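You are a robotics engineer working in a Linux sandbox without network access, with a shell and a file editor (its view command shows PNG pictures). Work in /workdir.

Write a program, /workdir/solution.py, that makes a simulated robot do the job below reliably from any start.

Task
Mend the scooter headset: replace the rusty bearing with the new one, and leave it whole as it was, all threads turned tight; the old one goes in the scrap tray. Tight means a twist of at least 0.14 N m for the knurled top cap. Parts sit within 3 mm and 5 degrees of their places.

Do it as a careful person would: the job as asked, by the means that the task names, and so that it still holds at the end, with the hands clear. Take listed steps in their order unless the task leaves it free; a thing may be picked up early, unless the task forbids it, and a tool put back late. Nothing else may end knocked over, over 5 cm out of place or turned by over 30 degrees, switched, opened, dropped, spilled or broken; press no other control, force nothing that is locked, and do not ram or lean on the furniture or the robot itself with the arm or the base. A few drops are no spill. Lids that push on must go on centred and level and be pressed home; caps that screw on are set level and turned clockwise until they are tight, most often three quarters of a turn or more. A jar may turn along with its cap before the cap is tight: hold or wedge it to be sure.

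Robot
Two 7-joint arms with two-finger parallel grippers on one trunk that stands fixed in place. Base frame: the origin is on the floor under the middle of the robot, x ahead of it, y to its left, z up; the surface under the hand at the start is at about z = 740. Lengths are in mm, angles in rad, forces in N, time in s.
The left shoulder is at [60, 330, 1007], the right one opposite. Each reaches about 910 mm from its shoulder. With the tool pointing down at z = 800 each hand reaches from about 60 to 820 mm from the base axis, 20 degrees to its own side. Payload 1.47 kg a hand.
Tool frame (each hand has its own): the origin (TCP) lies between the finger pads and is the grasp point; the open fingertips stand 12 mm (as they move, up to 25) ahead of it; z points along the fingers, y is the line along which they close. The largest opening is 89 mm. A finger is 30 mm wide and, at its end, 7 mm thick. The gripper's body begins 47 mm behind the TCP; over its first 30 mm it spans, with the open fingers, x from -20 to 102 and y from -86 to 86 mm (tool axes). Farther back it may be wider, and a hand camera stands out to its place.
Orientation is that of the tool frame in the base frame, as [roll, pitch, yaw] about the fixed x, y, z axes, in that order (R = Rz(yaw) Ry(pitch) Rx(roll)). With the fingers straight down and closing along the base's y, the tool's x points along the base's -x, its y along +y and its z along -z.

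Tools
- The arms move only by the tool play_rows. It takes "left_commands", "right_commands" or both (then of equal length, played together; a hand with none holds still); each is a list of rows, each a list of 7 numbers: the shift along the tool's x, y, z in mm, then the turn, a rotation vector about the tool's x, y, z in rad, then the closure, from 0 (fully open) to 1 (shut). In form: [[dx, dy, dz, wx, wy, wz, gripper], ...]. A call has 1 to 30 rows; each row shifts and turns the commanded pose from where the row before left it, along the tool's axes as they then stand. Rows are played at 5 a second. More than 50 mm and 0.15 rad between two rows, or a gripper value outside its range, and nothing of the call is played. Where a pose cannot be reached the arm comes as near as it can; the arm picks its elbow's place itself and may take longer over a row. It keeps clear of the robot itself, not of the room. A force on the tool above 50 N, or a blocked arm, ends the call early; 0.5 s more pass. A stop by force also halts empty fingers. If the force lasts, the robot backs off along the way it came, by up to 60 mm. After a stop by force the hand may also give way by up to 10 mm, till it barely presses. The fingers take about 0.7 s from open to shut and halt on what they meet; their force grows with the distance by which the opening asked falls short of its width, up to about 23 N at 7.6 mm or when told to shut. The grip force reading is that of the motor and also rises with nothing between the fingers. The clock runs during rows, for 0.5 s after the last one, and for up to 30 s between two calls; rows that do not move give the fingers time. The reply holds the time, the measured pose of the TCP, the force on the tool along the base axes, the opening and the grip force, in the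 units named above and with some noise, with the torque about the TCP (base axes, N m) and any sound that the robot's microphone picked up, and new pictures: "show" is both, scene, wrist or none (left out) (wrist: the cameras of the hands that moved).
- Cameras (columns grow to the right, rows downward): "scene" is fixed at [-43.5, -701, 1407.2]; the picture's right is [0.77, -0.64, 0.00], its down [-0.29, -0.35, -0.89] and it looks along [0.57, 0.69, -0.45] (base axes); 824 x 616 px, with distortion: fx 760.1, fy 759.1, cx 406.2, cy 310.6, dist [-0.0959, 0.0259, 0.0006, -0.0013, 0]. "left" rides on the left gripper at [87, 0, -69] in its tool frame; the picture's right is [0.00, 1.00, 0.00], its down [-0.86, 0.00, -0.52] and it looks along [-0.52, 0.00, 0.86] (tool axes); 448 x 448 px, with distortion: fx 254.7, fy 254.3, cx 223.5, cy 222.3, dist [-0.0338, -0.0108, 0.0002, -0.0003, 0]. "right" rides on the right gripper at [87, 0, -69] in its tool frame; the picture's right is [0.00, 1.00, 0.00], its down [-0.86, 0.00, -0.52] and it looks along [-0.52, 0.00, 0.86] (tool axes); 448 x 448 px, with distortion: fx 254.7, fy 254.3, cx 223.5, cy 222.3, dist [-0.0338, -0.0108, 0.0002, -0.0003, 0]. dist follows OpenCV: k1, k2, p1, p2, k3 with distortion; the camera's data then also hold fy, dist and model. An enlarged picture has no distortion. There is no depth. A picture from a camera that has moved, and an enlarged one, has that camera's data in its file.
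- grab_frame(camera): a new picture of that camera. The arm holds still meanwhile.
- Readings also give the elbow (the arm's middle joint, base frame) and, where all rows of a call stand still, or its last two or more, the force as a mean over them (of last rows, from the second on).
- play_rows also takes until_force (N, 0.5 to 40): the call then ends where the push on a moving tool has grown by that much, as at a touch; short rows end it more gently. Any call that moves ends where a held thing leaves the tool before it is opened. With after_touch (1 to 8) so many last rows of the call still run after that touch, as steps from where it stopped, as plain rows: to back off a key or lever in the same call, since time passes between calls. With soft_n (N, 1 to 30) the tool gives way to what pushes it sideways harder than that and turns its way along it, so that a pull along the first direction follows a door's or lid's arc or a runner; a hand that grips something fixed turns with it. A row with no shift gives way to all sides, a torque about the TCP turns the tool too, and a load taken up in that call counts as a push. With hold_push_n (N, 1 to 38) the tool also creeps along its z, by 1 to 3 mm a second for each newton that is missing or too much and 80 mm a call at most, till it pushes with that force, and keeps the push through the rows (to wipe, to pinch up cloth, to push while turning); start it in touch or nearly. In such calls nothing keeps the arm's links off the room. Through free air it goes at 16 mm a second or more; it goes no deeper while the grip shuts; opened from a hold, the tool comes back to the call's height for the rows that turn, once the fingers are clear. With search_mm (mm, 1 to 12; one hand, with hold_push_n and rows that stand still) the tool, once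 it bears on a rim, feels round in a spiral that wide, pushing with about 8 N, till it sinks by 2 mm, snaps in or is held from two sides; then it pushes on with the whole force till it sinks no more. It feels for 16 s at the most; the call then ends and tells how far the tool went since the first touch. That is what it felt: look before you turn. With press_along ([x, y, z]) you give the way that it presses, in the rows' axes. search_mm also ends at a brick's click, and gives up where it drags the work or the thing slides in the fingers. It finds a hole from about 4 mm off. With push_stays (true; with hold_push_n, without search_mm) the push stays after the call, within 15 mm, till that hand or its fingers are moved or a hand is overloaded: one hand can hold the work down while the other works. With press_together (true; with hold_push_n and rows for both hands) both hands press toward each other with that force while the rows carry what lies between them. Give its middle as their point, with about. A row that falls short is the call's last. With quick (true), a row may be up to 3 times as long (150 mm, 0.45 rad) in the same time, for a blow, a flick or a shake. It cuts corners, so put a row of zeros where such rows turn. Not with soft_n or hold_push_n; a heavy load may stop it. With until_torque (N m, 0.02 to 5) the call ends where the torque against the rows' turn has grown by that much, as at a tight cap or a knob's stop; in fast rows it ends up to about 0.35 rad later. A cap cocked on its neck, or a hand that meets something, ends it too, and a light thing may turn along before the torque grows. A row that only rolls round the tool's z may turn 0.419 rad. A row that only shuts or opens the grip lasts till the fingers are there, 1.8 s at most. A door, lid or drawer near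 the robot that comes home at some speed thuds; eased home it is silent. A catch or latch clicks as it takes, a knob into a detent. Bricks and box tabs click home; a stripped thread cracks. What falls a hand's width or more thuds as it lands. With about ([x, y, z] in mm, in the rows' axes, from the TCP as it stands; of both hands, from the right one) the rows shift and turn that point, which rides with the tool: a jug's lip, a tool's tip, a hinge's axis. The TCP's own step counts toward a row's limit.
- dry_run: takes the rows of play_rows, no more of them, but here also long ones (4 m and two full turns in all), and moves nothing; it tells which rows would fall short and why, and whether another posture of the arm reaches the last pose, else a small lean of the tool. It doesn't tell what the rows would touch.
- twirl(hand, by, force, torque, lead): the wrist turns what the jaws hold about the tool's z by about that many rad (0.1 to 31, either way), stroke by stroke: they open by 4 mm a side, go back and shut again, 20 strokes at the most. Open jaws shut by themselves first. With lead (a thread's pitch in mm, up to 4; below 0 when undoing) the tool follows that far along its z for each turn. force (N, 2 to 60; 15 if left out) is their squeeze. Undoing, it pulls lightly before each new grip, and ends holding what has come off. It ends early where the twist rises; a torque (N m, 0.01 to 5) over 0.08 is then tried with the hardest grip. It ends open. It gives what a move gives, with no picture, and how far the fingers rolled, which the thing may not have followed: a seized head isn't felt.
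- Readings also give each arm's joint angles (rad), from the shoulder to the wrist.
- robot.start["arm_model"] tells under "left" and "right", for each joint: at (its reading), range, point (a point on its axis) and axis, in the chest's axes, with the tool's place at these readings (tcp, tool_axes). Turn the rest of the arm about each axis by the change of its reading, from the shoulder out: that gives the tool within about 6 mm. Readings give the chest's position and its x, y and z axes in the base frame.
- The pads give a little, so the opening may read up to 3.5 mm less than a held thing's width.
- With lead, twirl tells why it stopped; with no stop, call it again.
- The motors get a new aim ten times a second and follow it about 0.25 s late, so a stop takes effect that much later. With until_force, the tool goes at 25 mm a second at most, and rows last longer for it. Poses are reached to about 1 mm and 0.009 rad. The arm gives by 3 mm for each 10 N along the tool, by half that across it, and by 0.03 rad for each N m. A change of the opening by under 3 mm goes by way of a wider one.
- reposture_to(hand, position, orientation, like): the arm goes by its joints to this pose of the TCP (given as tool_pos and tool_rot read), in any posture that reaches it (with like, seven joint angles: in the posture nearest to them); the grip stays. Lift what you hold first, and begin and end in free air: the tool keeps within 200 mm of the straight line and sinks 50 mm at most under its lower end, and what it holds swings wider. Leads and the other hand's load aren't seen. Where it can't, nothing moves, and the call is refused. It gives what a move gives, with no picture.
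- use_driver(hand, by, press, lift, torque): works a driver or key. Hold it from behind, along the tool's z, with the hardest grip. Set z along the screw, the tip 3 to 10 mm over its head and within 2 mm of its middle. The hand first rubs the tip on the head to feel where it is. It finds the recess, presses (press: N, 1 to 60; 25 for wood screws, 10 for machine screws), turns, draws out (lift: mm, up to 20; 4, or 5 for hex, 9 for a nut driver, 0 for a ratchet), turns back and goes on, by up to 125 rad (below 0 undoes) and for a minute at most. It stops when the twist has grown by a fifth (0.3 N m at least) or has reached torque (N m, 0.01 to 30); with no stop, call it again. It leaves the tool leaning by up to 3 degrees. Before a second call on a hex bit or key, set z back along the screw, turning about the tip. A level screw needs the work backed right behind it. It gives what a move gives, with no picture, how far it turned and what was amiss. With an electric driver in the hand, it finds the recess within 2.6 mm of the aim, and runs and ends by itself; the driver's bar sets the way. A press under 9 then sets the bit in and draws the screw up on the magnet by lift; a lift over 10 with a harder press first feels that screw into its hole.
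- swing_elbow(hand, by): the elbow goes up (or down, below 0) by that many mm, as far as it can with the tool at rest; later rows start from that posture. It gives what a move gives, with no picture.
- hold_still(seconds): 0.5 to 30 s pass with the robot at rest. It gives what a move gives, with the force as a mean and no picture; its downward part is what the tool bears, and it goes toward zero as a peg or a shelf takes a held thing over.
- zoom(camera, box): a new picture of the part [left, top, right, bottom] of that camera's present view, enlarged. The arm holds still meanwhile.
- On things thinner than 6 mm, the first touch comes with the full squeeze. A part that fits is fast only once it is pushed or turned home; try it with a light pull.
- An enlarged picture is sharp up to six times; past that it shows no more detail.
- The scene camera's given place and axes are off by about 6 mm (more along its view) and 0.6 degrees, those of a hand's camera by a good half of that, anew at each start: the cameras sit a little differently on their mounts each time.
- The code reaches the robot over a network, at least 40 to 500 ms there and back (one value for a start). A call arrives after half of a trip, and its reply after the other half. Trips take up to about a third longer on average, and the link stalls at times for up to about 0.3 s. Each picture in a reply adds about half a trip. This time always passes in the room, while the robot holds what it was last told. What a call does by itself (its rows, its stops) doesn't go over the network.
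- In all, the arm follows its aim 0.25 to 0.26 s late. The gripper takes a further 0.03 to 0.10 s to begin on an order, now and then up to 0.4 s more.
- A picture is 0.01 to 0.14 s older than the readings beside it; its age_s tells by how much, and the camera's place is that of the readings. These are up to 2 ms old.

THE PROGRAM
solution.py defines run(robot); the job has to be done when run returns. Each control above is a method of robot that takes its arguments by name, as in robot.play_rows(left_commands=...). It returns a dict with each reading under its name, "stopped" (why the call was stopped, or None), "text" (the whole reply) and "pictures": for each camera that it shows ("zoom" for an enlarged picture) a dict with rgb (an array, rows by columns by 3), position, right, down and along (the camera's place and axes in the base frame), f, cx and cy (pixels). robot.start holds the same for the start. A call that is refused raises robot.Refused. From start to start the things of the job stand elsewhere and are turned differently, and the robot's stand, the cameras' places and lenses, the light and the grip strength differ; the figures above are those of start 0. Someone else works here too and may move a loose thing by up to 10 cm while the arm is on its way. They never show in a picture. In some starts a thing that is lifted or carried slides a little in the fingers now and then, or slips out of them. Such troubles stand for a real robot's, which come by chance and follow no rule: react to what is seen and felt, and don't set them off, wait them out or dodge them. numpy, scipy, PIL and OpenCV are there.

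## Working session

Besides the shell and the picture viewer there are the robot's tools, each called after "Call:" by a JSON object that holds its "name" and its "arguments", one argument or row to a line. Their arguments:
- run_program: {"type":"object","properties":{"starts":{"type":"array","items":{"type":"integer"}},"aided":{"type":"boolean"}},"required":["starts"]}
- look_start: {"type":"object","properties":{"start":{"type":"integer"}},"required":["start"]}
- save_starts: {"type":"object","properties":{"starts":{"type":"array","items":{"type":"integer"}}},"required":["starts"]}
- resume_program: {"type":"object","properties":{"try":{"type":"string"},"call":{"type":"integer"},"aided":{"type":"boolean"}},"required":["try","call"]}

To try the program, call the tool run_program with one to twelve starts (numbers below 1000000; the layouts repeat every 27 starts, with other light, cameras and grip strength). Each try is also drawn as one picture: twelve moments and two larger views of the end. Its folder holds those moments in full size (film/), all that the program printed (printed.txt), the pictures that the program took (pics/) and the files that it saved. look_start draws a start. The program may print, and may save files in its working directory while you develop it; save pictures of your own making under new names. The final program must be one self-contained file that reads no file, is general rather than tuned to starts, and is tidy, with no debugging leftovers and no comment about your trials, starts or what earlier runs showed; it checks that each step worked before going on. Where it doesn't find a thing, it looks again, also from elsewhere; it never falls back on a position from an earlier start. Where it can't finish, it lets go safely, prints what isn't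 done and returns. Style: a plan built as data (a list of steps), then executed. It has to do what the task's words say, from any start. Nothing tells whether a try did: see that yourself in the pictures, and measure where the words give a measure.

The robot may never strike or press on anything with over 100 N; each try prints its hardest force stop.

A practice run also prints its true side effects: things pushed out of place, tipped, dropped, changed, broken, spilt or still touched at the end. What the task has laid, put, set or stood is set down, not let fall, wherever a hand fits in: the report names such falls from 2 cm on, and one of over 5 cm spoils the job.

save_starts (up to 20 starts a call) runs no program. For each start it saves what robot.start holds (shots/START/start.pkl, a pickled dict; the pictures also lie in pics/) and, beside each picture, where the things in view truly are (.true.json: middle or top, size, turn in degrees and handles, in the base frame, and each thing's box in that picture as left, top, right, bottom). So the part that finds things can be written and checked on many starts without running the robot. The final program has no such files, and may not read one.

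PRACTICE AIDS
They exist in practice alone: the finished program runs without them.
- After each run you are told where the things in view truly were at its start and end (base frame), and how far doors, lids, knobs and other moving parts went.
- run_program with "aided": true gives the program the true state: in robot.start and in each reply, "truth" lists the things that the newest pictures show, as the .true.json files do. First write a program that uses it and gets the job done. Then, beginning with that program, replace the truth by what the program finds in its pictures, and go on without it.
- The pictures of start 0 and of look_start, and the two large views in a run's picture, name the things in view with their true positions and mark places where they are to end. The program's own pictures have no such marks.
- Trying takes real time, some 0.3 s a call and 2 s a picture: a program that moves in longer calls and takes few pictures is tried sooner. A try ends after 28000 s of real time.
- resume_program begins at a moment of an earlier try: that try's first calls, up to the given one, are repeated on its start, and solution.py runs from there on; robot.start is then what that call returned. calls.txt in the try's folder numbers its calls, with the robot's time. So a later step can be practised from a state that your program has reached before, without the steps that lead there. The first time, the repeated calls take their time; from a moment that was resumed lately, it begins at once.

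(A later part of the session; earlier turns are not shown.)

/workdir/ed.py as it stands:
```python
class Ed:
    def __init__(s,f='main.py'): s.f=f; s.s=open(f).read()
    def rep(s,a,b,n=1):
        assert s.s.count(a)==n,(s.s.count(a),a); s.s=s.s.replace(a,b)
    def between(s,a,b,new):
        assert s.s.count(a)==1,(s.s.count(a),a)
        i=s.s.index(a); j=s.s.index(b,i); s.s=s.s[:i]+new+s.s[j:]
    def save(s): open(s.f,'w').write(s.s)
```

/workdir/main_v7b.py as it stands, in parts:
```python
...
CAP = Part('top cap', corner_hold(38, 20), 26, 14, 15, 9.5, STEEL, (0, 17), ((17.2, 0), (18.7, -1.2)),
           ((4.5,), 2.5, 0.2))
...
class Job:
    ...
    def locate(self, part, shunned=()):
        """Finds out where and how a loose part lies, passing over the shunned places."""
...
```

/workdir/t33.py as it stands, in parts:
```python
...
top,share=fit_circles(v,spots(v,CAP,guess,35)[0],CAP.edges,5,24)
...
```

```bash
cd /workdir && python3 - <<'E'
from ed import Ed
e=Ed()
e.rep("""    sure = share > 0.4 and abs(top[2] - level) < 5 and squarely
""","""    sure = share > 0.4 and abs(top[2] - level) < (9 if part is CAP else 5) and squarely
""")
e.rep("""            rest = self.locate(part, shunned)
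            if attempt < 3""","""            rest = self.locate(part, shunned)
            if len(used) > 1 and not failed and rest.axis[2] > 0.9:
                rest = rest._replace(sure=True)
            if attempt < 3""")
e.rep('''        """Takes a loose part; if it lies awkwardly, lays it down in a better way until it can be taken well."""
''','''        """Takes a loose part; if it lies awkwardly, lays it down in a better way until it can be taken well.

        A part that is seen upright after being laid down twice is taken as it stands.
        """
''')
e.save()
E
OMP_NUM_THREADS=1 python3 t33.py 035_start330 238 262 279 298 | tail -4; cat dev.py | head -120
```

```text
238 (array([480.3,   2. , 767.8]), array([0.  , 0.66, 0.75]), False) [(array([479.9,   5.7, 764.3]), 0.35)]
262 (array([464.9, -38.3, 769.1]), array([0., 0., 1.]), True) [(array([464.8, -39.1, 770.2]), 0.82)]
279 (array([467.9,  25.1, 769.1]), array([0., 0., 1.]), True) [(array([467.8,  24.5, 769.8]), 0.81)]
298 (array([467. , -93. , 769.1]), array([0., 0., 1.]), True) [(array([466.9, -93.6, 770.3]), 0.79)]


# ================= development harness =================
import pickle, sys, traceback, time
SHOTS, LOG, TRUTH = [], [], {}
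def _callers():
    f = sys._getframe(2); out = []
    while f is not None:
        n = f.f_code.co_name
        if isinstance(f.f_locals.get('self'), Job) and n not in ('_go', 'travel', 'go_to_best'):
            p = f.f_locals.get('part'); out.append(n + (':' + p.name.split()[0] if isinstance(p, Part) else ''))
        f = f.f_back
    return '<'.join(out[:2])
def r1(v): return np.round(np.array(v, float), 1).tolist()
class Spy:
    def __init__(s, robot): s.r = robot; s.start = robot.start; s.Refused = robot.Refused; s.n = 0; s.t = 0; s.state = robot.start
    def __getattr__(s, name):
        fn = getattr(s.r, name)
        def call(**kw):
            s.n += 1; who = _callers(); r = fn(**kw)
            for t in r.get('truth') or []: TRUTH[t['name']] = t
            if 'right_tool_pos' in r:
                s.state = r; s.t = r['t']; h = JOB[0].hand if JOB else None
                R = Rotation.from_euler('xyz', r['right_tool_rot']).as_matrix()
                extra = [l[:160] for l in r['text'].split('\n') if not l.startswith(('left_', 'right_', 'chest', 't:', 'right joints allow', 'left joints allow', 'truth'))]
                LOG.append(f"{s.n} t{s.t} {who} {name if name != 'play_rows' else len(kw['right_commands'])} { {k: round(v, 2) for k, v in kw.items() if k.startswith(('until', 'hold', 'soft'))} or ''} p{r['right_tool_pos']} h{bearing_of(R[:, 1]) + 90:.1f} w{r['right_grip_width']} F{r.get('right_mean force', r['right_ft_force'])} T{r['right_wrist_torque'][2]} q{np.round(r['right_joint angles'], 2).tolist() + np.round(r['right_elbow']).astype(int).tolist()} {extra or ''}")
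            elif name == 'dry_run' and 'fall short' in r['text']: LOG.append(f'{s.n} DRY {r["text"][:200]}')
            for k, p in (r.get('pictures') or {}).items():
                q = dict(p); q['rgb'] = cv2.imencode('.png', p['rgb'])[1]
                SHOTS.append(dict(tag=who, n=s.n, pic=q, pos=s.state['right_tool_pos'], rot=s.state['right_tool_rot'], truth=r.get('truth'), mount=JOB[0].hand.mount.copy(), balance=JOB[0].hand.balance.copy(), top=JOB[0].bench and JOB[0].bench.top))
                LOG.append(f"{s.n} PIC {len(SHOTS) - 1} {who}")
            return r
        return call
JOB = []
def _spy(name, fmt):
    fn = globals()[name]
    def wrapped(*a, **k):
        out = fn(*a, **k); LOG.append(f'      {name} {fmt(a, out)}'); return out
    globals()[name] = wrapped
_spy('fit_circles', lambda a, o: f'{np.round(o[0], 2).tolist()} d{r1(o[0] - a[1])} share {o[1]:.2f}')
_spy('spots', lambda a, o: f'{a[1].name} ' + ' '.join(f'{r1(p)}' for p in o[:4]))
_spy('make_out', lambda a, o: o and f'{a[1].name} {r1(o.middle)} axis{r1(o.axis)} lugs{o.lugs is not None and r1(o.lugs)} sure {o.sure}')
_spy('solve_mount', lambda a, o: f'{np.round(o[0][:3], 2)} {np.round(np.degrees(o[0][3:]), 2)} {np.round(o[1], 2)} miss {o[2]:.2f}')
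_spy('white_balance', lambda a, o: f'{np.round(o, 2)}')
_spy('lug_heading', lambda a, o: f'{o:.1f}')
_spy('tray_corners', lambda a, o: None if o is None else f'{r1(o.mean(0))} {r1([apart(o[0], o[1]), apart(o[1], o[2])])}')
_best = Job.go_to_best
def _go(self, options, but=None):
    t = time.process_time(); o = _best(self, options, but)
    LOG.append(f'      option {o and (round(o.cost), r1(o.place.hold), r1(o.place.point), round(o.place.heading), r1(o.way_in), o.note and round(o.note))} cpu {time.process_time() - t:.1f}'); return o
Job.go_to_best = _go
_init = Job.__init__
def _job_init(self, robot): _init(self, robot); JOB.append(self)
Job.__init__ = _job_init
_minit = Mishap.__init__
def _mishap(self, *a):
    _minit(self, *a); n = JOB[0].robot.n
    LOG.append(f'!!! {a[0]}'); print(f'  ! call {n} t{JOB[0].robot.t} {_callers()}: {a[0][:90]}')
Mishap.__init__ = _mishap
_run = run
def run(robot):
    spy = Spy(robot)
    try: _run(spy)
    except Exception: print(traceback.format_exc()[-900:])
    finally:
        print('calls', spy.n, 'pics', len(SHOTS), 't', spy.t)
        open('log.txt', 'w').write('\n'.join(LOG) + '\n'); pickle.dump(SHOTS, open('shots.pkl', 'wb'))
```

View /workdir/runs/035_start333/film.png

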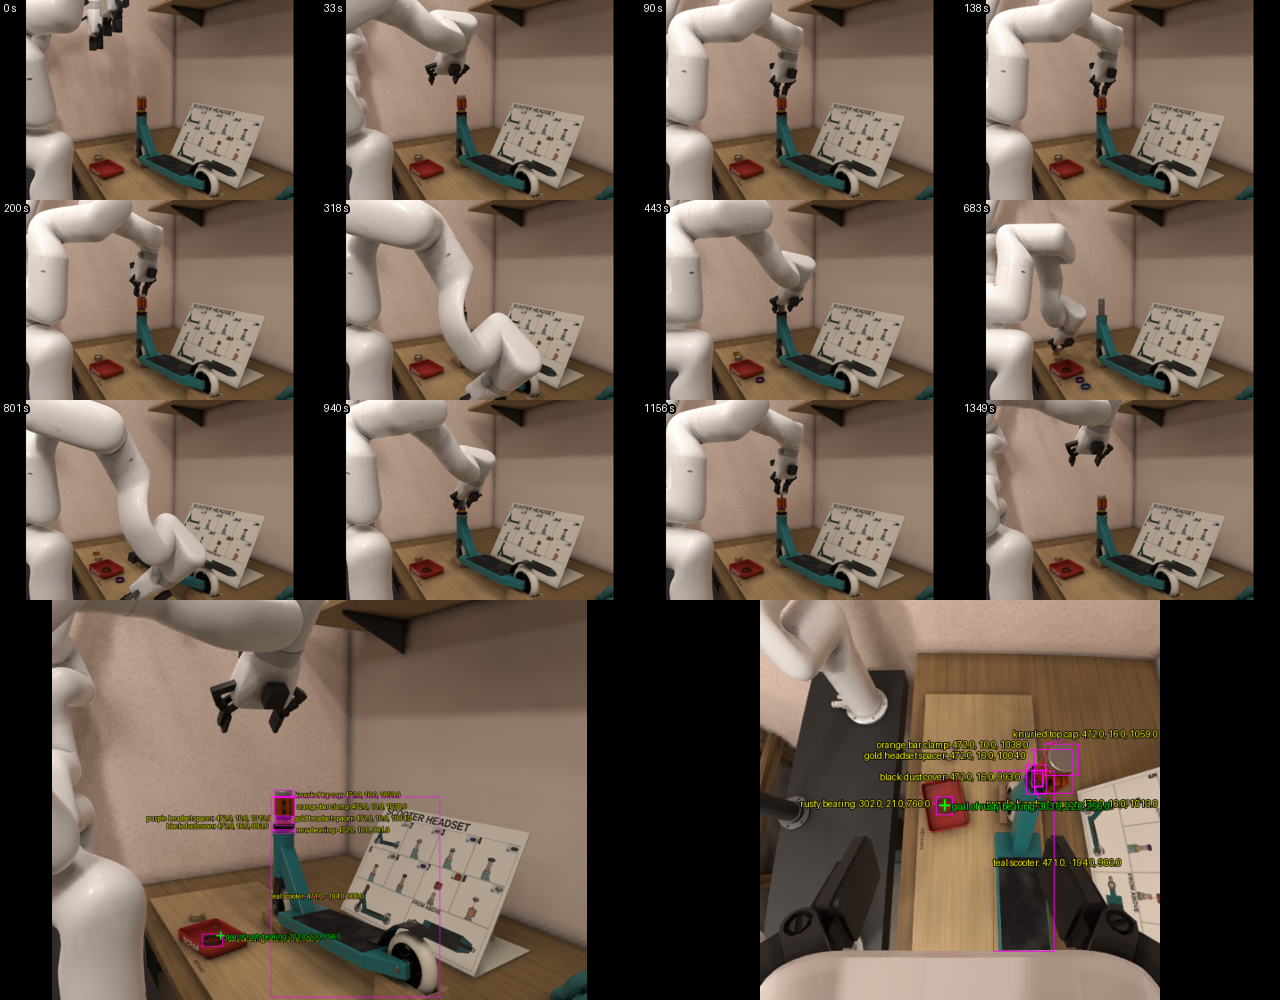

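```bash
cd /workdir && cp main.py main_v7c.py && cat main.py dev.py > solution.py
```

```text
(no output)
```

Call:
{"name": "run_program", "arguments": {
  "starts": [330,336,337,338,339,340,341,342,343,344,345,346]
}}

```text
start 330: the program ran to its end; ended at 1212 s after 655 calls; force stops 0; side effects: none; picture: runs/036_start330/film.png
truly, at the start (base frame, mm): new bearing middle [461.0, 116.0, 766.0], turned -90.0 degrees; black dust cover middle [621.0, -34.0, 993.0], turned -90.0 degrees; gold headset spacer middle [621.0, -34.0, 1004.0], turned -90.0 degrees; purple headset spacer middle [621.0, -34.0, 1013.0], turned -90.0 degrees; orange bar clamp middle [621.0, -39.0, 1038.0], turned -90.0 degrees; knurled top cap middle [621.0, -34.0, 1059.0], turned -90.0 degrees; rusty bearing middle [621.0, -34.0, 981.0], turned -90.0 degrees; scrap tray top [603.0, 105.0, 756.0], turned -168.0 degrees
truly, at the end (base frame, mm): new bearing middle [620.0, -35.0, 981.0], turned -89.0 degrees; black dust cover middle [620.0, -34.0, 993.0], turned -87.0 degrees; gold headset spacer middle [620.0, -34.0, 1003.0], turned -88.0 degrees; purple headset spacer middle [620.0, -34.0, 1013.0], turned -89.0 degrees; orange bar clamp middle [620.0, -40.0, 1038.0], turned -89.0 degrees; knurled top cap middle [620.0, -34.0, 1059.0], turned 11.0 degrees; rusty bearing middle [605.0, 105.0, 760.0], turned 69.0 degrees; scrap tray top [603.0, 105.0, 756.0], turned -168.0 degrees; teal scooter middle [620.0, -244.0, 906.0], turned -90.0 degrees
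  ! call 259 t498.5 go<lay_down:centring: the centring ring slipped in the fingers
  ! call 323 t611.2 go<scrap:rusty: the rusty bearing slipped in the fingers
  ! call 428 t788.8 go<bring:dust: the dust cover slipped in the fingers
The headset is mended.
calls 655 pics 76 t 1212.0

start 336: the program ran to its end; ended at 977 s after 549 calls; force stops 0; side effects: none; picture: runs/036_start336/film.png
truly, at the start (base frame, mm): new bearing middle [361.0, 116.0, 766.0], turned -90.0 degrees; black dust cover middle [521.0, -34.0, 993.0], turned -90.0 degrees; gold headset spacer middle [521.0, -34.0, 1004.0], turned -90.0 degrees; purple headset spacer middle [521.0, -34.0, 1013.0], turned -90.0 degrees; orange bar clamp middle [521.0, -39.0, 1038.0], turned -90.0 degrees; knurled top cap middle [521.0, -34.0, 1059.0], turned -90.0 degrees; rusty bearing middle [521.0, -34.0, 981.0], turned -90.0 degrees; scrap tray top [506.0, 176.0, 756.0], turned 90.0 degrees
truly, at the end (base frame, mm): new bearing middle [522.0, -34.0, 981.0], turned -91.0 degrees; black dust cover middle [522.0, -34.0, 993.0], turned -91.0 degrees; gold headset spacer middle [522.0, -34.0, 1004.0], turned -91.0 degrees; purple headset spacer middle [522.0, -34.0, 1013.0], turned -91.0 degrees; orange bar clamp middle [522.0, -39.0, 1038.0], turned -91.0 degrees; knurled top cap middle [522.0, -34.0, 1059.0], turned 22.0 degrees; rusty bearing middle [507.0, 177.0, 760.0], turned -170.0 degrees; scrap tray top [506.0, 176.0, 756.0], turned 90.0 degrees; teal scooter middle [521.0, -244.0, 906.0], turned -90.0 degrees
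The headset is mended.
calls 549 pics 64 t 977.2

start 337: the program ran to its end; ended at 1106 s after 662 calls; force stops 0; side effects: none; picture: runs/036_start337/film.png
truly, at the start (base frame, mm): new bearing middle [361.0, 116.0, 766.0], turned -90.0 degrees; black dust cover middle [521.0, -34.0, 993.0], turned -90.0 degrees; gold headset spacer middle [521.0, -34.0, 1004.0], turned -90.0 degrees; purple headset spacer middle [521.0, -34.0, 1013.0], turned -90.0 degrees; orange bar clamp middle [521.0, -39.0, 1038.0], turned -90.0 degrees; knurled top cap middle [521.0, -34.0, 1059.0], turned -90.0 degrees; rusty bearing middle [521.0, -34.0, 981.0], turned -90.0 degrees; scrap tray top [348.0, -30.0, 756.0], turned -131.0 degrees; teal scooter middle [521.0, -244.0, 906.0], turned -90.0 degrees
truly, at the end (base frame, mm): new bearing middle [521.0, -34.0, 981.0], turned -89.0 degrees; black dust cover middle [521.0, -35.0, 993.0], turned -89.0 degrees; gold headset spacer middle [521.0, -35.0, 1003.0], turned -89.0 degrees; purple headset spacer middle [521.0, -34.0, 1013.0], turned -89.0 degrees; orange bar clamp middle [521.0, -40.0, 1038.0], turned -89.0 degrees; knurled top cap middle [521.0, -34.0, 1059.0], turned -149.0 degrees; rusty bearing middle [349.0, -30.0, 760.0], turned -41.0 degrees; scrap tray top [348.0, -30.0, 756.0], turned -131.0 degrees; teal scooter middle [521.0, -244.0, 906.0], turned -90.0 degrees
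  ! call 289 t508.6 go<scrap:rusty: the rusty bearing slipped in the fingers
The headset is mended.
calls 662 pics 74 t 1105.5

start 338: the program ran to its end; ended at 1100 s after 631 calls; force stops 0; side effects: none; picture: runs/036_start338/film.png
truly, at the start (base frame, mm): new bearing middle [411.0, 116.0, 766.0], turned -90.0 degrees; black dust cover middle [571.0, -34.0, 993.0], turned -90.0 degrees; gold headset spacer middle [571.0, -34.0, 1004.0], turned -90.0 degrees; purple headset spacer middle [571.0, -34.0, 1013.0], turned -90.0 degrees; orange bar clamp middle [571.0, -39.0, 1038.0], turned -90.0 degrees; knurled top cap middle [571.0, -33.0, 1059.0], turned -90.0 degrees; rusty bearing middle [571.0, -34.0, 981.0], turned -90.0 degrees; scrap tray top [550.0, 112.0, 756.0], turned 159.0 degrees
truly, at the end (base frame, mm): new bearing middle [571.0, -32.0, 981.0], turned -91.0 degrees; black dust cover middle [572.0, -33.0, 993.0], turned -89.0 degrees; gold headset spacer middle [572.0, -33.0, 1003.0], turned -91.0 degrees; purple headset spacer middle [572.0, -33.0, 1013.0], turned -92.0 degrees; orange bar clamp middle [572.0, -38.0, 1038.0], turned -91.0 degrees; knurled top cap middle [572.0, -33.0, 1059.0], turned 19.0 degrees; rusty bearing middle [549.0, 112.0, 760.0], turned -170.0 degrees; scrap tray top [550.0, 113.0, 756.0], turned 159.0 degrees; teal scooter middle [572.0, -243.0, 906.0], turned -90.0 degrees
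  ! call 234 t431.2 lift_off:dust<pull_off:dust: the dust cover slipped in the fingers
  ! call 255 t463.6 go<lay_down:dust: the dust cover slipped in the fingers
The headset is mended.
calls 631 pics 72 t 1100.1

start 339: the program ran to its end; ended at 1101 s after 607 calls; force stops 0; side effects: none; picture: runs/036_start339/film.png
truly, at the start (base frame, mm): new bearing middle [461.0, 116.0, 766.0], turned -90.0 degrees; black dust cover middle [621.0, -34.0, 993.0], turned -90.0 degrees; gold headset spacer middle [621.0, -34.0, 1004.0], turned -90.0 degrees; purple headset spacer middle [621.0, -34.0, 1013.0], turned -90.0 degrees; orange bar clamp middle [621.0, -39.0, 1038.0], turned -90.0 degrees; knurled top cap middle [621.0, -33.0, 1059.0], turned -90.0 degrees; rusty bearing middle [621.0, -34.0, 981.0], turned -90.0 degrees; scrap tray top [623.0, 102.0, 756.0], turned 173.0 degrees
truly, at the end (base frame, mm): new bearing middle [621.0, -34.0, 981.0], turned -89.0 degrees; black dust cover middle [621.0, -34.0, 993.0], turned -89.0 degrees; gold headset spacer middle [621.0, -34.0, 1003.0], turned -89.0 degrees; purple headset spacer middle [621.0, -34.0, 1013.0], turned -89.0 degrees; orange bar clamp middle [621.0, -39.0, 1038.0], turned -89.0 degrees; knurled top cap middle [621.0, -34.0, 1059.0], turned 9.0 degrees; rusty bearing middle [622.0, 99.0, 760.0], turned 180.0 degrees; scrap tray top [623.0, 102.0, 756.0], turned 173.0 degrees; teal scooter middle [621.0, -244.0, 906.0], turned -90.0 degrees
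The headset is mended.
calls 607 pics 67 t 1101.4

start 340: the program ran to its end; ended at 1223 s after 657 calls; force stops 0; side effects: none; picture: runs/036_start340/film.png
truly, at the start (base frame, mm): new bearing middle [461.0, 116.0, 766.0], turned -90.0 degrees; black dust cover middle [621.0, -34.0, 993.0], turned -90.0 degrees; gold headset spacer middle [621.0, -34.0, 1004.0], turned -90.0 degrees; purple headset spacer middle [621.0, -34.0, 1013.0], turned -90.0 degrees; orange bar clamp middle [621.0, -39.0, 1038.0], turned -90.0 degrees; knurled top cap middle [621.0, -34.0, 1059.0], turned -90.0 degrees; rusty bearing middle [621.0, -34.0, 981.0], turned -90.0 degrees; scrap tray top [579.0, 125.0, 756.0], turned -141.0 degrees; teal scooter middle [621.0, -244.0, 906.0], turned -90.0 degrees
truly, at the end (base frame, mm): new bearing middle [620.0, -33.0, 981.0], turned -10.0 degrees; black dust cover middle [620.0, -34.0, 993.0], turned -89.0 degrees; gold headset spacer middle [621.0, -33.0, 1003.0], turned -90.0 degrees; purple headset spacer middle [621.0, -33.0, 1013.0], turned -90.0 degrees; orange bar clamp middle [620.0, -39.0, 1038.0], turned -90.0 degrees; knurled top cap middle [621.0, -33.0, 1059.0], turned 56.0 degrees; rusty bearing middle [579.0, 125.0, 760.0], turned -180.0 degrees; scrap tray top [579.0, 125.0, 756.0], turned -141.0 degrees; teal scooter middle [621.0, -243.0, 906.0], turned -90.0 degrees
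  ! call 529 t949.8 go<bring:top: the top cap slipped in the fingers
The headset is mended.
calls 657 pics 73 t 1222.4

start 341: the program ran to its end; ended at 1015 s after 589 calls; force stops 0; side effects: none; picture: runs/036_start341/film.png
truly, at the start (base frame, mm): new bearing middle [461.0, 116.0, 766.0], turned -90.0 degrees; black dust cover middle [621.0, -34.0, 993.0], turned -90.0 degrees; gold headset spacer middle [621.0, -34.0, 1004.0], turned -90.0 degrees; purple headset spacer middle [621.0, -34.0, 1013.0], turned -90.0 degrees; orange bar clamp middle [621.0, -39.0, 1038.0], turned -90.0 degrees; knurled top cap middle [621.0, -33.0, 1059.0], turned -90.0 degrees; rusty bearing middle [621.0, -34.0, 981.0], turned -90.0 degrees; scrap tray top [606.0, 176.0, 756.0], turned 90.0 degrees; teal scooter middle [621.0, -243.0, 906.0], turned -90.0 degrees
truly, at the end (base frame, mm): new bearing middle [621.0, -33.0, 981.0], turned -90.0 degrees; black dust cover middle [622.0, -33.0, 993.0], turned -91.0 degrees; gold headset spacer middle [622.0, -33.0, 1004.0], turned -90.0 degrees; purple headset spacer middle [622.0, -33.0, 1013.0], turned -62.0 degrees; orange bar clamp middle [622.0, -39.0, 1038.0], turned -89.0 degrees; knurled top cap middle [622.0, -33.0, 1059.0], turned 25.0 degrees; rusty bearing middle [607.0, 176.0, 760.0], turned -171.0 degrees; scrap tray top [606.0, 177.0, 756.0], turned 90.0 degrees; teal scooter middle [622.0, -243.0, 906.0], turned -90.0 degrees
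The headset is mended.
calls 589 pics 66 t 1014.7

start 342: the program ran to its end; ended at 1000 s after 573 calls; force stops 0; side effects: none; picture: runs/036_start342/film.png
truly, at the start (base frame, mm): new bearing middle [411.0, 216.0, 766.0], turned -90.0 degrees; black dust cover middle [571.0, 66.0, 993.0], turned -90.0 degrees; gold headset spacer middle [571.0, 66.0, 1004.0], turned -90.0 degrees; purple headset spacer middle [571.0, 66.0, 1013.0], turned -90.0 degrees; orange bar clamp middle [571.0, 61.0, 1038.0], turned -90.0 degrees; knurled top cap middle [571.0, 66.0, 1059.0], turned -90.0 degrees; rusty bearing middle [571.0, 66.0, 981.0], turned -90.0 degrees; scrap tray top [419.0, 48.0, 756.0], turned 38.0 degrees; teal scooter middle [571.0, -144.0, 906.0], turned -90.0 degrees
truly, at the end (base frame, mm): new bearing middle [572.0, 66.0, 981.0], turned -90.0 degrees; black dust cover middle [572.0, 66.0, 993.0], turned -90.0 degrees; gold headset spacer middle [572.0, 66.0, 1003.0], turned -90.0 degrees; purple headset spacer middle [572.0, 66.0, 1013.0], turned -90.0 degrees; orange bar clamp middle [572.0, 60.0, 1038.0], turned -90.0 degrees; knurled top cap middle [572.0, 66.0, 1059.0], turned 22.0 degrees; rusty bearing middle [419.0, 47.0, 760.0], turned -90.0 degrees; scrap tray top [419.0, 48.0, 756.0], turned 38.0 degrees; teal scooter middle [571.0, -144.0, 906.0], turned -90.0 degrees
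The headset is mended.
calls 573 pics 64 t 1000.3

start 343: the program ran to its end; ended at 1084 s after 585 calls; force stops 0; side effects: none; picture: runs/036_start343/film.png
truly, at the start (base frame, mm): new bearing middle [361.0, 216.0, 766.0], turned -90.0 degrees; black dust cover middle [521.0, 66.0, 993.0], turned -90.0 degrees; gold headset spacer middle [521.0, 66.0, 1004.0], turned -90.0 degrees; purple headset spacer middle [521.0, 66.0, 1013.0], turned -90.0 degrees; orange bar clamp middle [521.0, 61.0, 1038.0], turned -90.0 degrees; knurled top cap middle [521.0, 66.0, 1059.0], turned -90.0 degrees; rusty bearing middle [521.0, 66.0, 981.0], turned -90.0 degrees; scrap tray top [481.0, 244.0, 756.0], turned -15.0 degrees; teal scooter middle [521.0, -144.0, 906.0], turned -90.0 degrees
truly, at the end (base frame, mm): new bearing middle [521.0, 65.0, 981.0], turned -108.0 degrees; black dust cover middle [521.0, 66.0, 993.0], turned -89.0 degrees; gold headset spacer middle [521.0, 66.0, 1003.0], turned -89.0 degrees; purple headset spacer middle [521.0, 65.0, 1013.0], turned -88.0 degrees; orange bar clamp middle [521.0, 60.0, 1038.0], turned -88.0 degrees; knurled top cap middle [521.0, 66.0, 1059.0], turned 18.0 degrees; rusty bearing middle [482.0, 243.0, 760.0], turned -162.0 degrees; scrap tray top [481.0, 243.0, 756.0], turned -15.0 degrees; teal scooter middle [521.0, -144.0, 906.0], turned -90.0 degrees
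The headset is mended.
calls 585 pics 65 t 1084.0

start 344: the program ran to its end; ended at 1007 s after 595 calls; force stops 0; side effects: none; picture: runs/036_start344/film.png
truly, at the start (base frame, mm): new bearing middle [461.0, 116.0, 766.0], turned -90.0 degrees; black dust cover middle [621.0, -34.0, 993.0], turned -90.0 degrees; gold headset spacer middle [621.0, -34.0, 1004.0], turned -90.0 degrees; purple headset spacer middle [621.0, -34.0, 1013.0], turned -90.0 degrees; orange bar clamp middle [621.0, -39.0, 1038.0], turned -90.0 degrees; knurled top cap middle [621.0, -33.0, 1059.0], turned -90.0 degrees; rusty bearing middle [621.0, -34.0, 981.0], turned -90.0 degrees; scrap tray top [583.0, 139.0, 756.0], turned 42.0 degrees
truly, at the end (base frame, mm): new bearing middle [621.0, -33.0, 981.0], turned -88.0 degrees; black dust cover middle [621.0, -33.0, 993.0], turned -89.0 degrees; gold headset spacer middle [621.0, -33.0, 1004.0], turned -88.0 degrees; purple headset spacer middle [621.0, -33.0, 1013.0], turned -88.0 degrees; orange bar clamp middle [621.0, -39.0, 1038.0], turned -88.0 degrees; knurled top cap middle [621.0, -33.0, 1059.0], turned 26.0 degrees; rusty bearing middle [583.0, 140.0, 760.0], turned -111.0 degrees; scrap tray top [583.0, 140.0, 756.0], turned 42.0 degrees; teal scooter middle [621.0, -243.0, 906.0], turned -90.0 degrees
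The headset is mended.
calls 595 pics 66 t 1007.2

start 345: the program ran to its end; ended at 1052 s after 600 calls; force stops 0; side effects: none; picture: runs/036_start345/film.png
truly, at the start (base frame, mm): new bearing middle [461.0, 116.0, 766.0], turned -90.0 degrees; black dust cover middle [621.0, -34.0, 993.0], turned -90.0 degrees; gold headset spacer middle [621.0, -34.0, 1004.0], turned -90.0 degrees; purple headset spacer middle [621.0, -34.0, 1013.0], turned -90.0 degrees; orange bar clamp middle [621.0, -39.0, 1038.0], turned -90.0 degrees; knurled top cap middle [621.0, -33.0, 1059.0], turned -90.0 degrees; rusty bearing middle [621.0, -34.0, 981.0], turned -90.0 degrees; scrap tray top [582.0, 136.0, 756.0], turned -69.0 degrees
truly, at the end (base frame, mm): new bearing middle [622.0, -33.0, 981.0], turned -89.0 degrees; black dust cover middle [622.0, -33.0, 993.0], turned -85.0 degrees; gold headset spacer middle [622.0, -33.0, 1003.0], turned -88.0 degrees; purple headset spacer middle [622.0, -33.0, 1013.0], turned -88.0 degrees; orange bar clamp middle [622.0, -39.0, 1038.0], turned -88.0 degrees; knurled top cap middle [622.0, -33.0, 1059.0], turned 28.0 degrees; rusty bearing middle [582.0, 136.0, 760.0], turned -172.0 degrees; scrap tray top [582.0, 136.0, 756.0], turned -69.0 degrees; teal scooter middle [622.0, -243.0, 906.0], turned -90.0 degrees
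  ! call 235 t429.6 lay_down:dust<put_aside:dust: the dust cover slipped in the fingers
The headset is mended.
calls 600 pics 68 t 1051.7

start 346: the program ran to its end; ended at 1106 s after 557 calls; force stops 0; side effects: none; picture: runs/036_start346/film.png
truly, at the start (base frame, mm): new bearing middle [411.0, 116.0, 766.0], turned -90.0 degrees; black dust cover middle [571.0, -34.0, 993.0], turned -90.0 degrees; gold headset spacer middle [571.0, -34.0, 1004.0], turned -90.0 degrees; purple headset spacer middle [571.0, -34.0, 1013.0], turned -90.0 degrees; orange bar clamp middle [571.0, -39.0, 1038.0], turned -90.0 degrees; knurled top cap middle [571.0, -34.0, 1059.0], turned -90.0 degrees; rusty bearing middle [571.0, -34.0, 981.0], turned -90.0 degrees; scrap tray top [553.0, 122.0, 756.0], turned -83.0 degrees
truly, at the end (base frame, mm): new bearing middle [572.0, -33.0, 981.0], turned -91.0 degrees; black dust cover middle [572.0, -33.0, 993.0], turned -93.0 degrees; gold headset spacer middle [572.0, -33.0, 1003.0], turned -90.0 degrees; purple headset spacer middle [572.0, -33.0, 1013.0], turned -90.0 degrees; orange bar clamp middle [572.0, -39.0, 1038.0], turned -91.0 degrees; knurled top cap middle [572.0, -33.0, 1059.0], turned 14.0 degrees; rusty bearing middle [553.0, 123.0, 760.0], turned -175.0 degrees; scrap tray top [553.0, 123.0, 756.0], turned -83.0 degrees; teal scooter middle [572.0, -243.0, 906.0], turned -90.0 degrees
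The headset is mended.
calls 557 pics 64 t 1105.4
```

```bash
cd /workdir; for s in 337 340 336; do echo == $s; grep -c "turn_cap<screw_on_cap" runs/036_start$s/log.txt; grep -E "screw_on_cap" runs/036_start$s/log.txt | tail -24 | sed -e 's/ q\[[^]]*\]//' -e 's/, /,/g' | cut -c1-150; done; grep -n -E "make_out top" runs/036_start337/log.txt
```

```text
== 337
16
632 t1053.0 turn_cap<screw_on_cap 18 {'until_torque': 0.12} p[523.2,-34.7,1090.6] h-27.2 w37.5 F[-0.18,2.72,0.18] T0.02 
633 t1054.3 regrip_cap<screw_on_cap 3  p[523.4,-36.1,1090.6] h-27.2 w56.1 F[-0.18,0.72,0.26] T0.01 
634 t1058.7 regrip_cap<screw_on_cap 19  p[521.9,-30.2,1089.7] h92.5 w56.1 F[0.15,0.21,0.14] T0.0 
635 t1059.9 regrip_cap<screw_on_cap 3  p[520.8,-32.2,1089.8] h92.6 w56.1 F[0.03,-0.16,-0.35] T0.0 
636 t1061.5 regrip_cap<screw_on_cap 3  p[520.8,-32.2,1090.1] h92.6 w38.0 F[-0.11,0.2,-0.07] T-0.01 
637 t1066.0 turn_cap<screw_on_cap 18 {'until_torque': 0.12} p[523.4,-35.3,1089.7] h-27.6 w38.0 F[-0.27,3.72,0.13] T0.04 
638 t1067.4 regrip_cap<screw_on_cap 3  p[523.7,-36.7,1089.8] h-27.1 w55.7 F[0.01,0.61,-0.18] T0.02 
639 t1071.8 regrip_cap<screw_on_cap 19  p[520.7,-32.3,1090.5] h92.5 w55.7 F[-0.11,-0.12,-0.18] T-0.01 
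640 t1073.3 regrip_cap<screw_on_cap 3  p[520.8,-32.3,1090.7] h92.4 w37.7 F[0.1,0.12,0.16] T0.02 
641 t1077.2 turn_cap<screw_on_cap 18 {'until_torque': 0.12} p[523.5,-35.0,1090.3] h-18.8 w37.7 F[0.3,2.8,-0.5] T-0.12 ['stopped in row 17 (right hand)
642 t1078.1 turn_cap<screw_on_cap 2  p[523.5,-34.9,1090.3] h-18.7 w37.7 F[-0.33,2.06,0.33] T-0.25 
643 t1079.5 regrip_cap<screw_on_cap 3  p[523.4,-35.0,1090.4] h-18.2 w56.3 F[0.09,-0.06,-0.12] T0.01 
644 t1083.7 regrip_cap<screw_on_cap 18  p[521.2,-32.5,1089.6] h92.3 w56.3 F[-0.05,0.28,0.15] T0.02 
645 t1085.3 regrip_cap<screw_on_cap 3  p[521.1,-32.5,1089.8] h92.3 w37.6 F[-0.13,-0.09,-0.1] T0.04 
646 t1086.0 screw_on_cap 1  p[521.2,-32.5,1089.8] h92.3 w37.6 F[-0.07,-0.14,-0.08] T0.06 
647 t1086.8 screw_on_cap 1  p[521.2,-32.5,1089.8] h92.3 w37.6 F[0.25,-0.25,-0.07] T-0.01 
648 t1088.0 turn_cap<screw_on_cap 3  p[521.2,-32.7,1089.8] h89.9 w37.6 F[0.1,-0.14,1.82] T0.26 
649 t1089.2 turn_cap<screw_on_cap 3  p[521.4,-32.6,1089.7] h86.9 w37.6 F[0.9,-1.07,3.59] T0.23 
650 t1090.3 turn_cap<screw_on_cap 3  p[521.5,-32.5,1089.7] h83.8 w37.6 F[0.59,-1.69,4.64] T0.34 
651 t1091.1 screw_on_cap 1  p[521.4,-32.5,1089.7] h83.8 w37.6 F[0.57,-1.6,4.48] T0.34 
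652 t1091.9 screw_on_cap 1  p[521.4,-32.5,1089.7] h83.8 w37.6 F[0.59,-1.71,4.88] T0.42 
653 t1093.7 screw_on_cap 3  p[521.2,-32.5,1089.8] h84.0 w56.4 F[-0.29,0.1,0.18] T0.0 
654 t1096.0 screw_on_cap 9  p[522.8,-32.5,1086.2] h32.2 w56.4 F[-0.18,-0.12,-0.38] T0.03 
655 t1097.6 leave_headset<screw_on_cap 5  p[522.5,-32.9,1128.6] h32.2 w56.4 F[-0.08,-0.31,-0.17] T0.02 
== 340
17
627 t1165.5 regrip_cap<screw_on_cap 3  p[622.5,-34.1,1090.7] h-32.1 w56.2 F[-0.09,-0.23,-0.54] T0.03 
628 t1170.0 regrip_cap<screw_on_cap 19  p[620.7,-29.1,1089.7] h87.8 w56.2 F[0.08,0.12,0.03] T0.02 
629 t1171.6 regrip_cap<screw_on_cap 3  p[620.7,-29.2,1089.8] h87.8 w37.9 F[-0.17,0.13,0.31] T-0.01 
630 t1175.9 turn_cap<screw_on_cap 18 {'until_torque': 0.12} p[623.4,-35.4,1089.5] h-32.2 w37.7 F[0.03,-2.68,0.03] T0.01 
631 t1177.5 regrip_cap<screw_on_cap 3  p[622.9,-33.6,1090.3] h-32.2 w55.6 F[0.2,-0.38,-0.41] T0.03 
632 t1182.0 regrip_cap<screw_on_cap 19  p[620.0,-29.8,1089.0] h88.2 w55.6 F[0.13,-0.13,0.13] T0.02 
633 t1183.8 regrip_cap<screw_on_cap 3  p[620.0,-29.9,1089.3] h88.2 w37.8 F[0.25,-0.05,0.13] T0.01 
634 t1187.6 turn_cap<screw_on_cap 18 {'until_torque': 0.12} p[623.0,-34.4,1088.8] h-19.8 w37.8 F[0.8,0.2,-0.4] T-0.19 ['stopped in row 16 (right hand)
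635 t1188.8 turn_cap<screw_on_cap 2  p[623.0,-34.5,1088.8] h-19.7 w37.8 F[0.14,0.31,0.02] T-0.22 
636 t1190.5 regrip_cap<screw_on_cap 3  p[623.0,-34.6,1088.6] h-19.4 w55.8 F[-0.12,-0.05,0.02] T0.02 
637 t1194.7 regrip_cap<screw_on_cap 17  p[620.3,-28.9,1090.5] h88.0 w55.8 F[-0.01,-0.1,0.14] T-0.03 
638 t1196.0 regrip_cap<screw_on_cap 3  p[619.9,-29.9,1089.5] h87.9 w55.8 F[0.16,0.17,0.07] T-0.01 
639 t1197.8 regrip_cap<screw_on_cap 3  p[619.6,-29.7,1089.5] h87.9 w38.0 F[0.15,-0.29,0.19] T0.01 
640 t1198.7 screw_on_cap 1  p[619.7,-29.7,1089.5] h87.9 w38.0 F[0.39,0.01,-0.15] T-0.02 
641 t1199.6 screw_on_cap 1  p[619.7,-29.7,1089.5] h87.9 w38.0 F[0.07,-0.26,0.03] T0.03 
642 t1201.0 turn_cap<screw_on_cap 3  p[620.0,-30.0,1089.5] h85.0 w38.0 F[0.34,-0.49,2.29] T0.17 
643 t1202.3 turn_cap<screw_on_cap 3  p[621.5,-29.8,1089.6] h82.3 w38.0 F[-0.58,-1.0,2.5] T0.24 
644 t1203.7 turn_cap<screw_on_cap 3  p[620.4,-30.0,1089.5] h79.0 w38.0 F[-0.07,-1.56,3.87] T0.25 
645 t1205.0 turn_cap<screw_on_cap 3  p[621.4,-29.8,1089.5] h76.3 w38.0 F[-0.17,-2.61,4.38] T0.33 
646 t1206.0 screw_on_cap 1  p[621.3,-29.8,1089.5] h76.3 w38.0 F[-0.13,-2.58,4.31] T0.28 
647 t1206.9 screw_on_cap 1  p[621.3,-29.8,1089.5] h76.3 w38.0 F[-0.12,-2.49,4.15] T0.3 
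648 t1208.9 screw_on_cap 3  p[621.3,-29.8,1089.5] h76.3 w55.7 F[0.06,0.13,0.19] T0.01 
649 t1211.4 screw_on_cap 9  p[622.0,-28.9,1087.8] h27.5 w55.7 F[-0.25,0.07,0.38] T0.01 
650 t1213.2 leave_headset<screw_on_cap 5  p[622.1,-29.1,1129.1] h27.6 w55.7 F[-0.02,-0.05,0.57] T0.01 
== 336
18
519 t922.7 regrip_cap<screw_on_cap 3  p[525.9,-35.5,1090.3] h-27.5 w56.3 F[-0.11,0.67,0.02] T-0.01 
520 t927.1 regrip_cap<screw_on_cap 19  p[521.9,-31.0,1090.4] h92.8 w56.3 F[-0.02,-0.08,0.22] T-0.01 
521 t929.1 regrip_cap<screw_on_cap 3  p[521.8,-31.0,1090.6] h92.8 w37.3 F[0.16,0.05,0.03] T-0.01 
522 t933.3 turn_cap<screw_on_cap 18 {'until_torque': 0.12} p[525.0,-34.7,1090.0] h-27.4 w37.3 F[-0.44,1.38,3.09] T0.02 
523 t934.8 regrip_cap<screw_on_cap 3  p[526.1,-35.4,1089.3] h-27.4 w56.4 F[-0.18,0.44,0.66] T0.0 
524 t939.2 regrip_cap<screw_on_cap 19  p[522.5,-31.0,1090.1] h92.3 w56.4 F[0.03,-0.03,-0.12] T0.0 
525 t940.8 regrip_cap<screw_on_cap 3  p[522.2,-31.0,1090.2] h92.8 w37.9 F[-0.02,-0.07,-0.1] T0.02 
526 t944.6 turn_cap<screw_on_cap 18 {'until_torque': 0.12} p[525.3,-34.3,1090.1] h-17.1 w37.9 F[-0.2,2.0,0.2] T-0.22 ['stopped in row 16 (right hand):
527 t945.6 turn_cap<screw_on_cap 2  p[525.2,-34.3,1090.1] h-16.9 w37.9 F[0.0,0.98,-0.13] T-0.27 
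528 t947.1 regrip_cap<screw_on_cap 3  p[525.2,-34.4,1090.2] h-16.4 w55.5 F[-0.16,0.06,-0.15] T0.03 
529 t951.1 regrip_cap<screw_on_cap 17  p[522.6,-30.8,1088.7] h92.6 w55.5 F[0.09,-0.3,-0.05] T0.0 
530 t952.8 regrip_cap<screw_on_cap 3  p[522.5,-30.8,1088.8] h92.6 w37.3 F[-0.34,-0.24,0.3] T0.01 
531 t953.6 screw_on_cap 1  p[522.5,-30.8,1088.8] h92.6 w37.3 F[-0.23,0.13,0.44] T-0.01 
532 t954.4 screw_on_cap 1  p[522.5,-30.8,1088.8] h92.6 w37.3 F[-0.29,0.2,0.14] T-0.01 
533 t956.4 turn_cap<screw_on_cap 3  p[523.0,-30.7,1088.8] h89.9 w37.3 F[0.3,-0.21,-0.54] T0.21 
534 t957.6 turn_cap<screw_on_cap 3  p[522.5,-30.8,1088.9] h87.2 w37.3 F[0.33,0.64,-5.39] T0.26 
535 t958.8 turn_cap<screw_on_cap 3  p[522.8,-30.9,1088.9] h83.7 w37.3 F[0.01,0.85,-6.45] T0.2 
536 t960.0 turn_cap<screw_on_cap 3  p[523.0,-30.9,1089.2] h80.9 w37.3 F[0.15,1.42,-6.25] T0.21 
537 t961.2 turn_cap<screw_on_cap 3  p[522.9,-31.5,1089.7] h78.1 w37.2 F[0.2,1.23,-6.11] T0.34 
538 t962.1 screw_on_cap 1  p[522.9,-31.5,1089.7] h78.1 w37.2 F[0.32,1.64,-6.55] T0.33 
539 t962.9 screw_on_cap 1  p[522.9,-31.5,1089.7] h78.1 w37.2 F[0.24,1.82,-6.5] T0.28 
540 t965.5 screw_on_cap 3  p[522.5,-30.8,1088.3] h77.6 w55.7 F[-0.12,0.0,-0.32] T0.01 
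541 t967.7 screw_on_cap 8  p[524.6,-34.2,1093.9] h32.5 w55.7 F[0.0,0.21,-0.13] T0.01 
542 t969.2 leave_headset<screw_on_cap 4  p[524.9,-33.8,1129.1] h32.5 w56.5 F[0.17,-0.26,0.22] T0.03 
161:      make_out top cap [374.6, -416.6, 770.8] axis[0.0, 0.0, 1.0] lugsFalse sure True
608:      make_out top cap [454.5, -450.1, 758.8] axis[-0.0, -0.0, -1.0] lugsFalse sure False
632:      make_out top cap [373.8, -263.5, 769.5] axis[-0.0, -0.7, 0.8] lugsFalse sure False
638:      make_out top cap [373.8, -263.4, 769.5] axis[-0.0, -0.7, 0.8] lugsFalse sure False
660:      make_out top cap [371.7, -176.3, 770.8] axis[0.0, 0.0, 1.0] lugsFalse sure True
```

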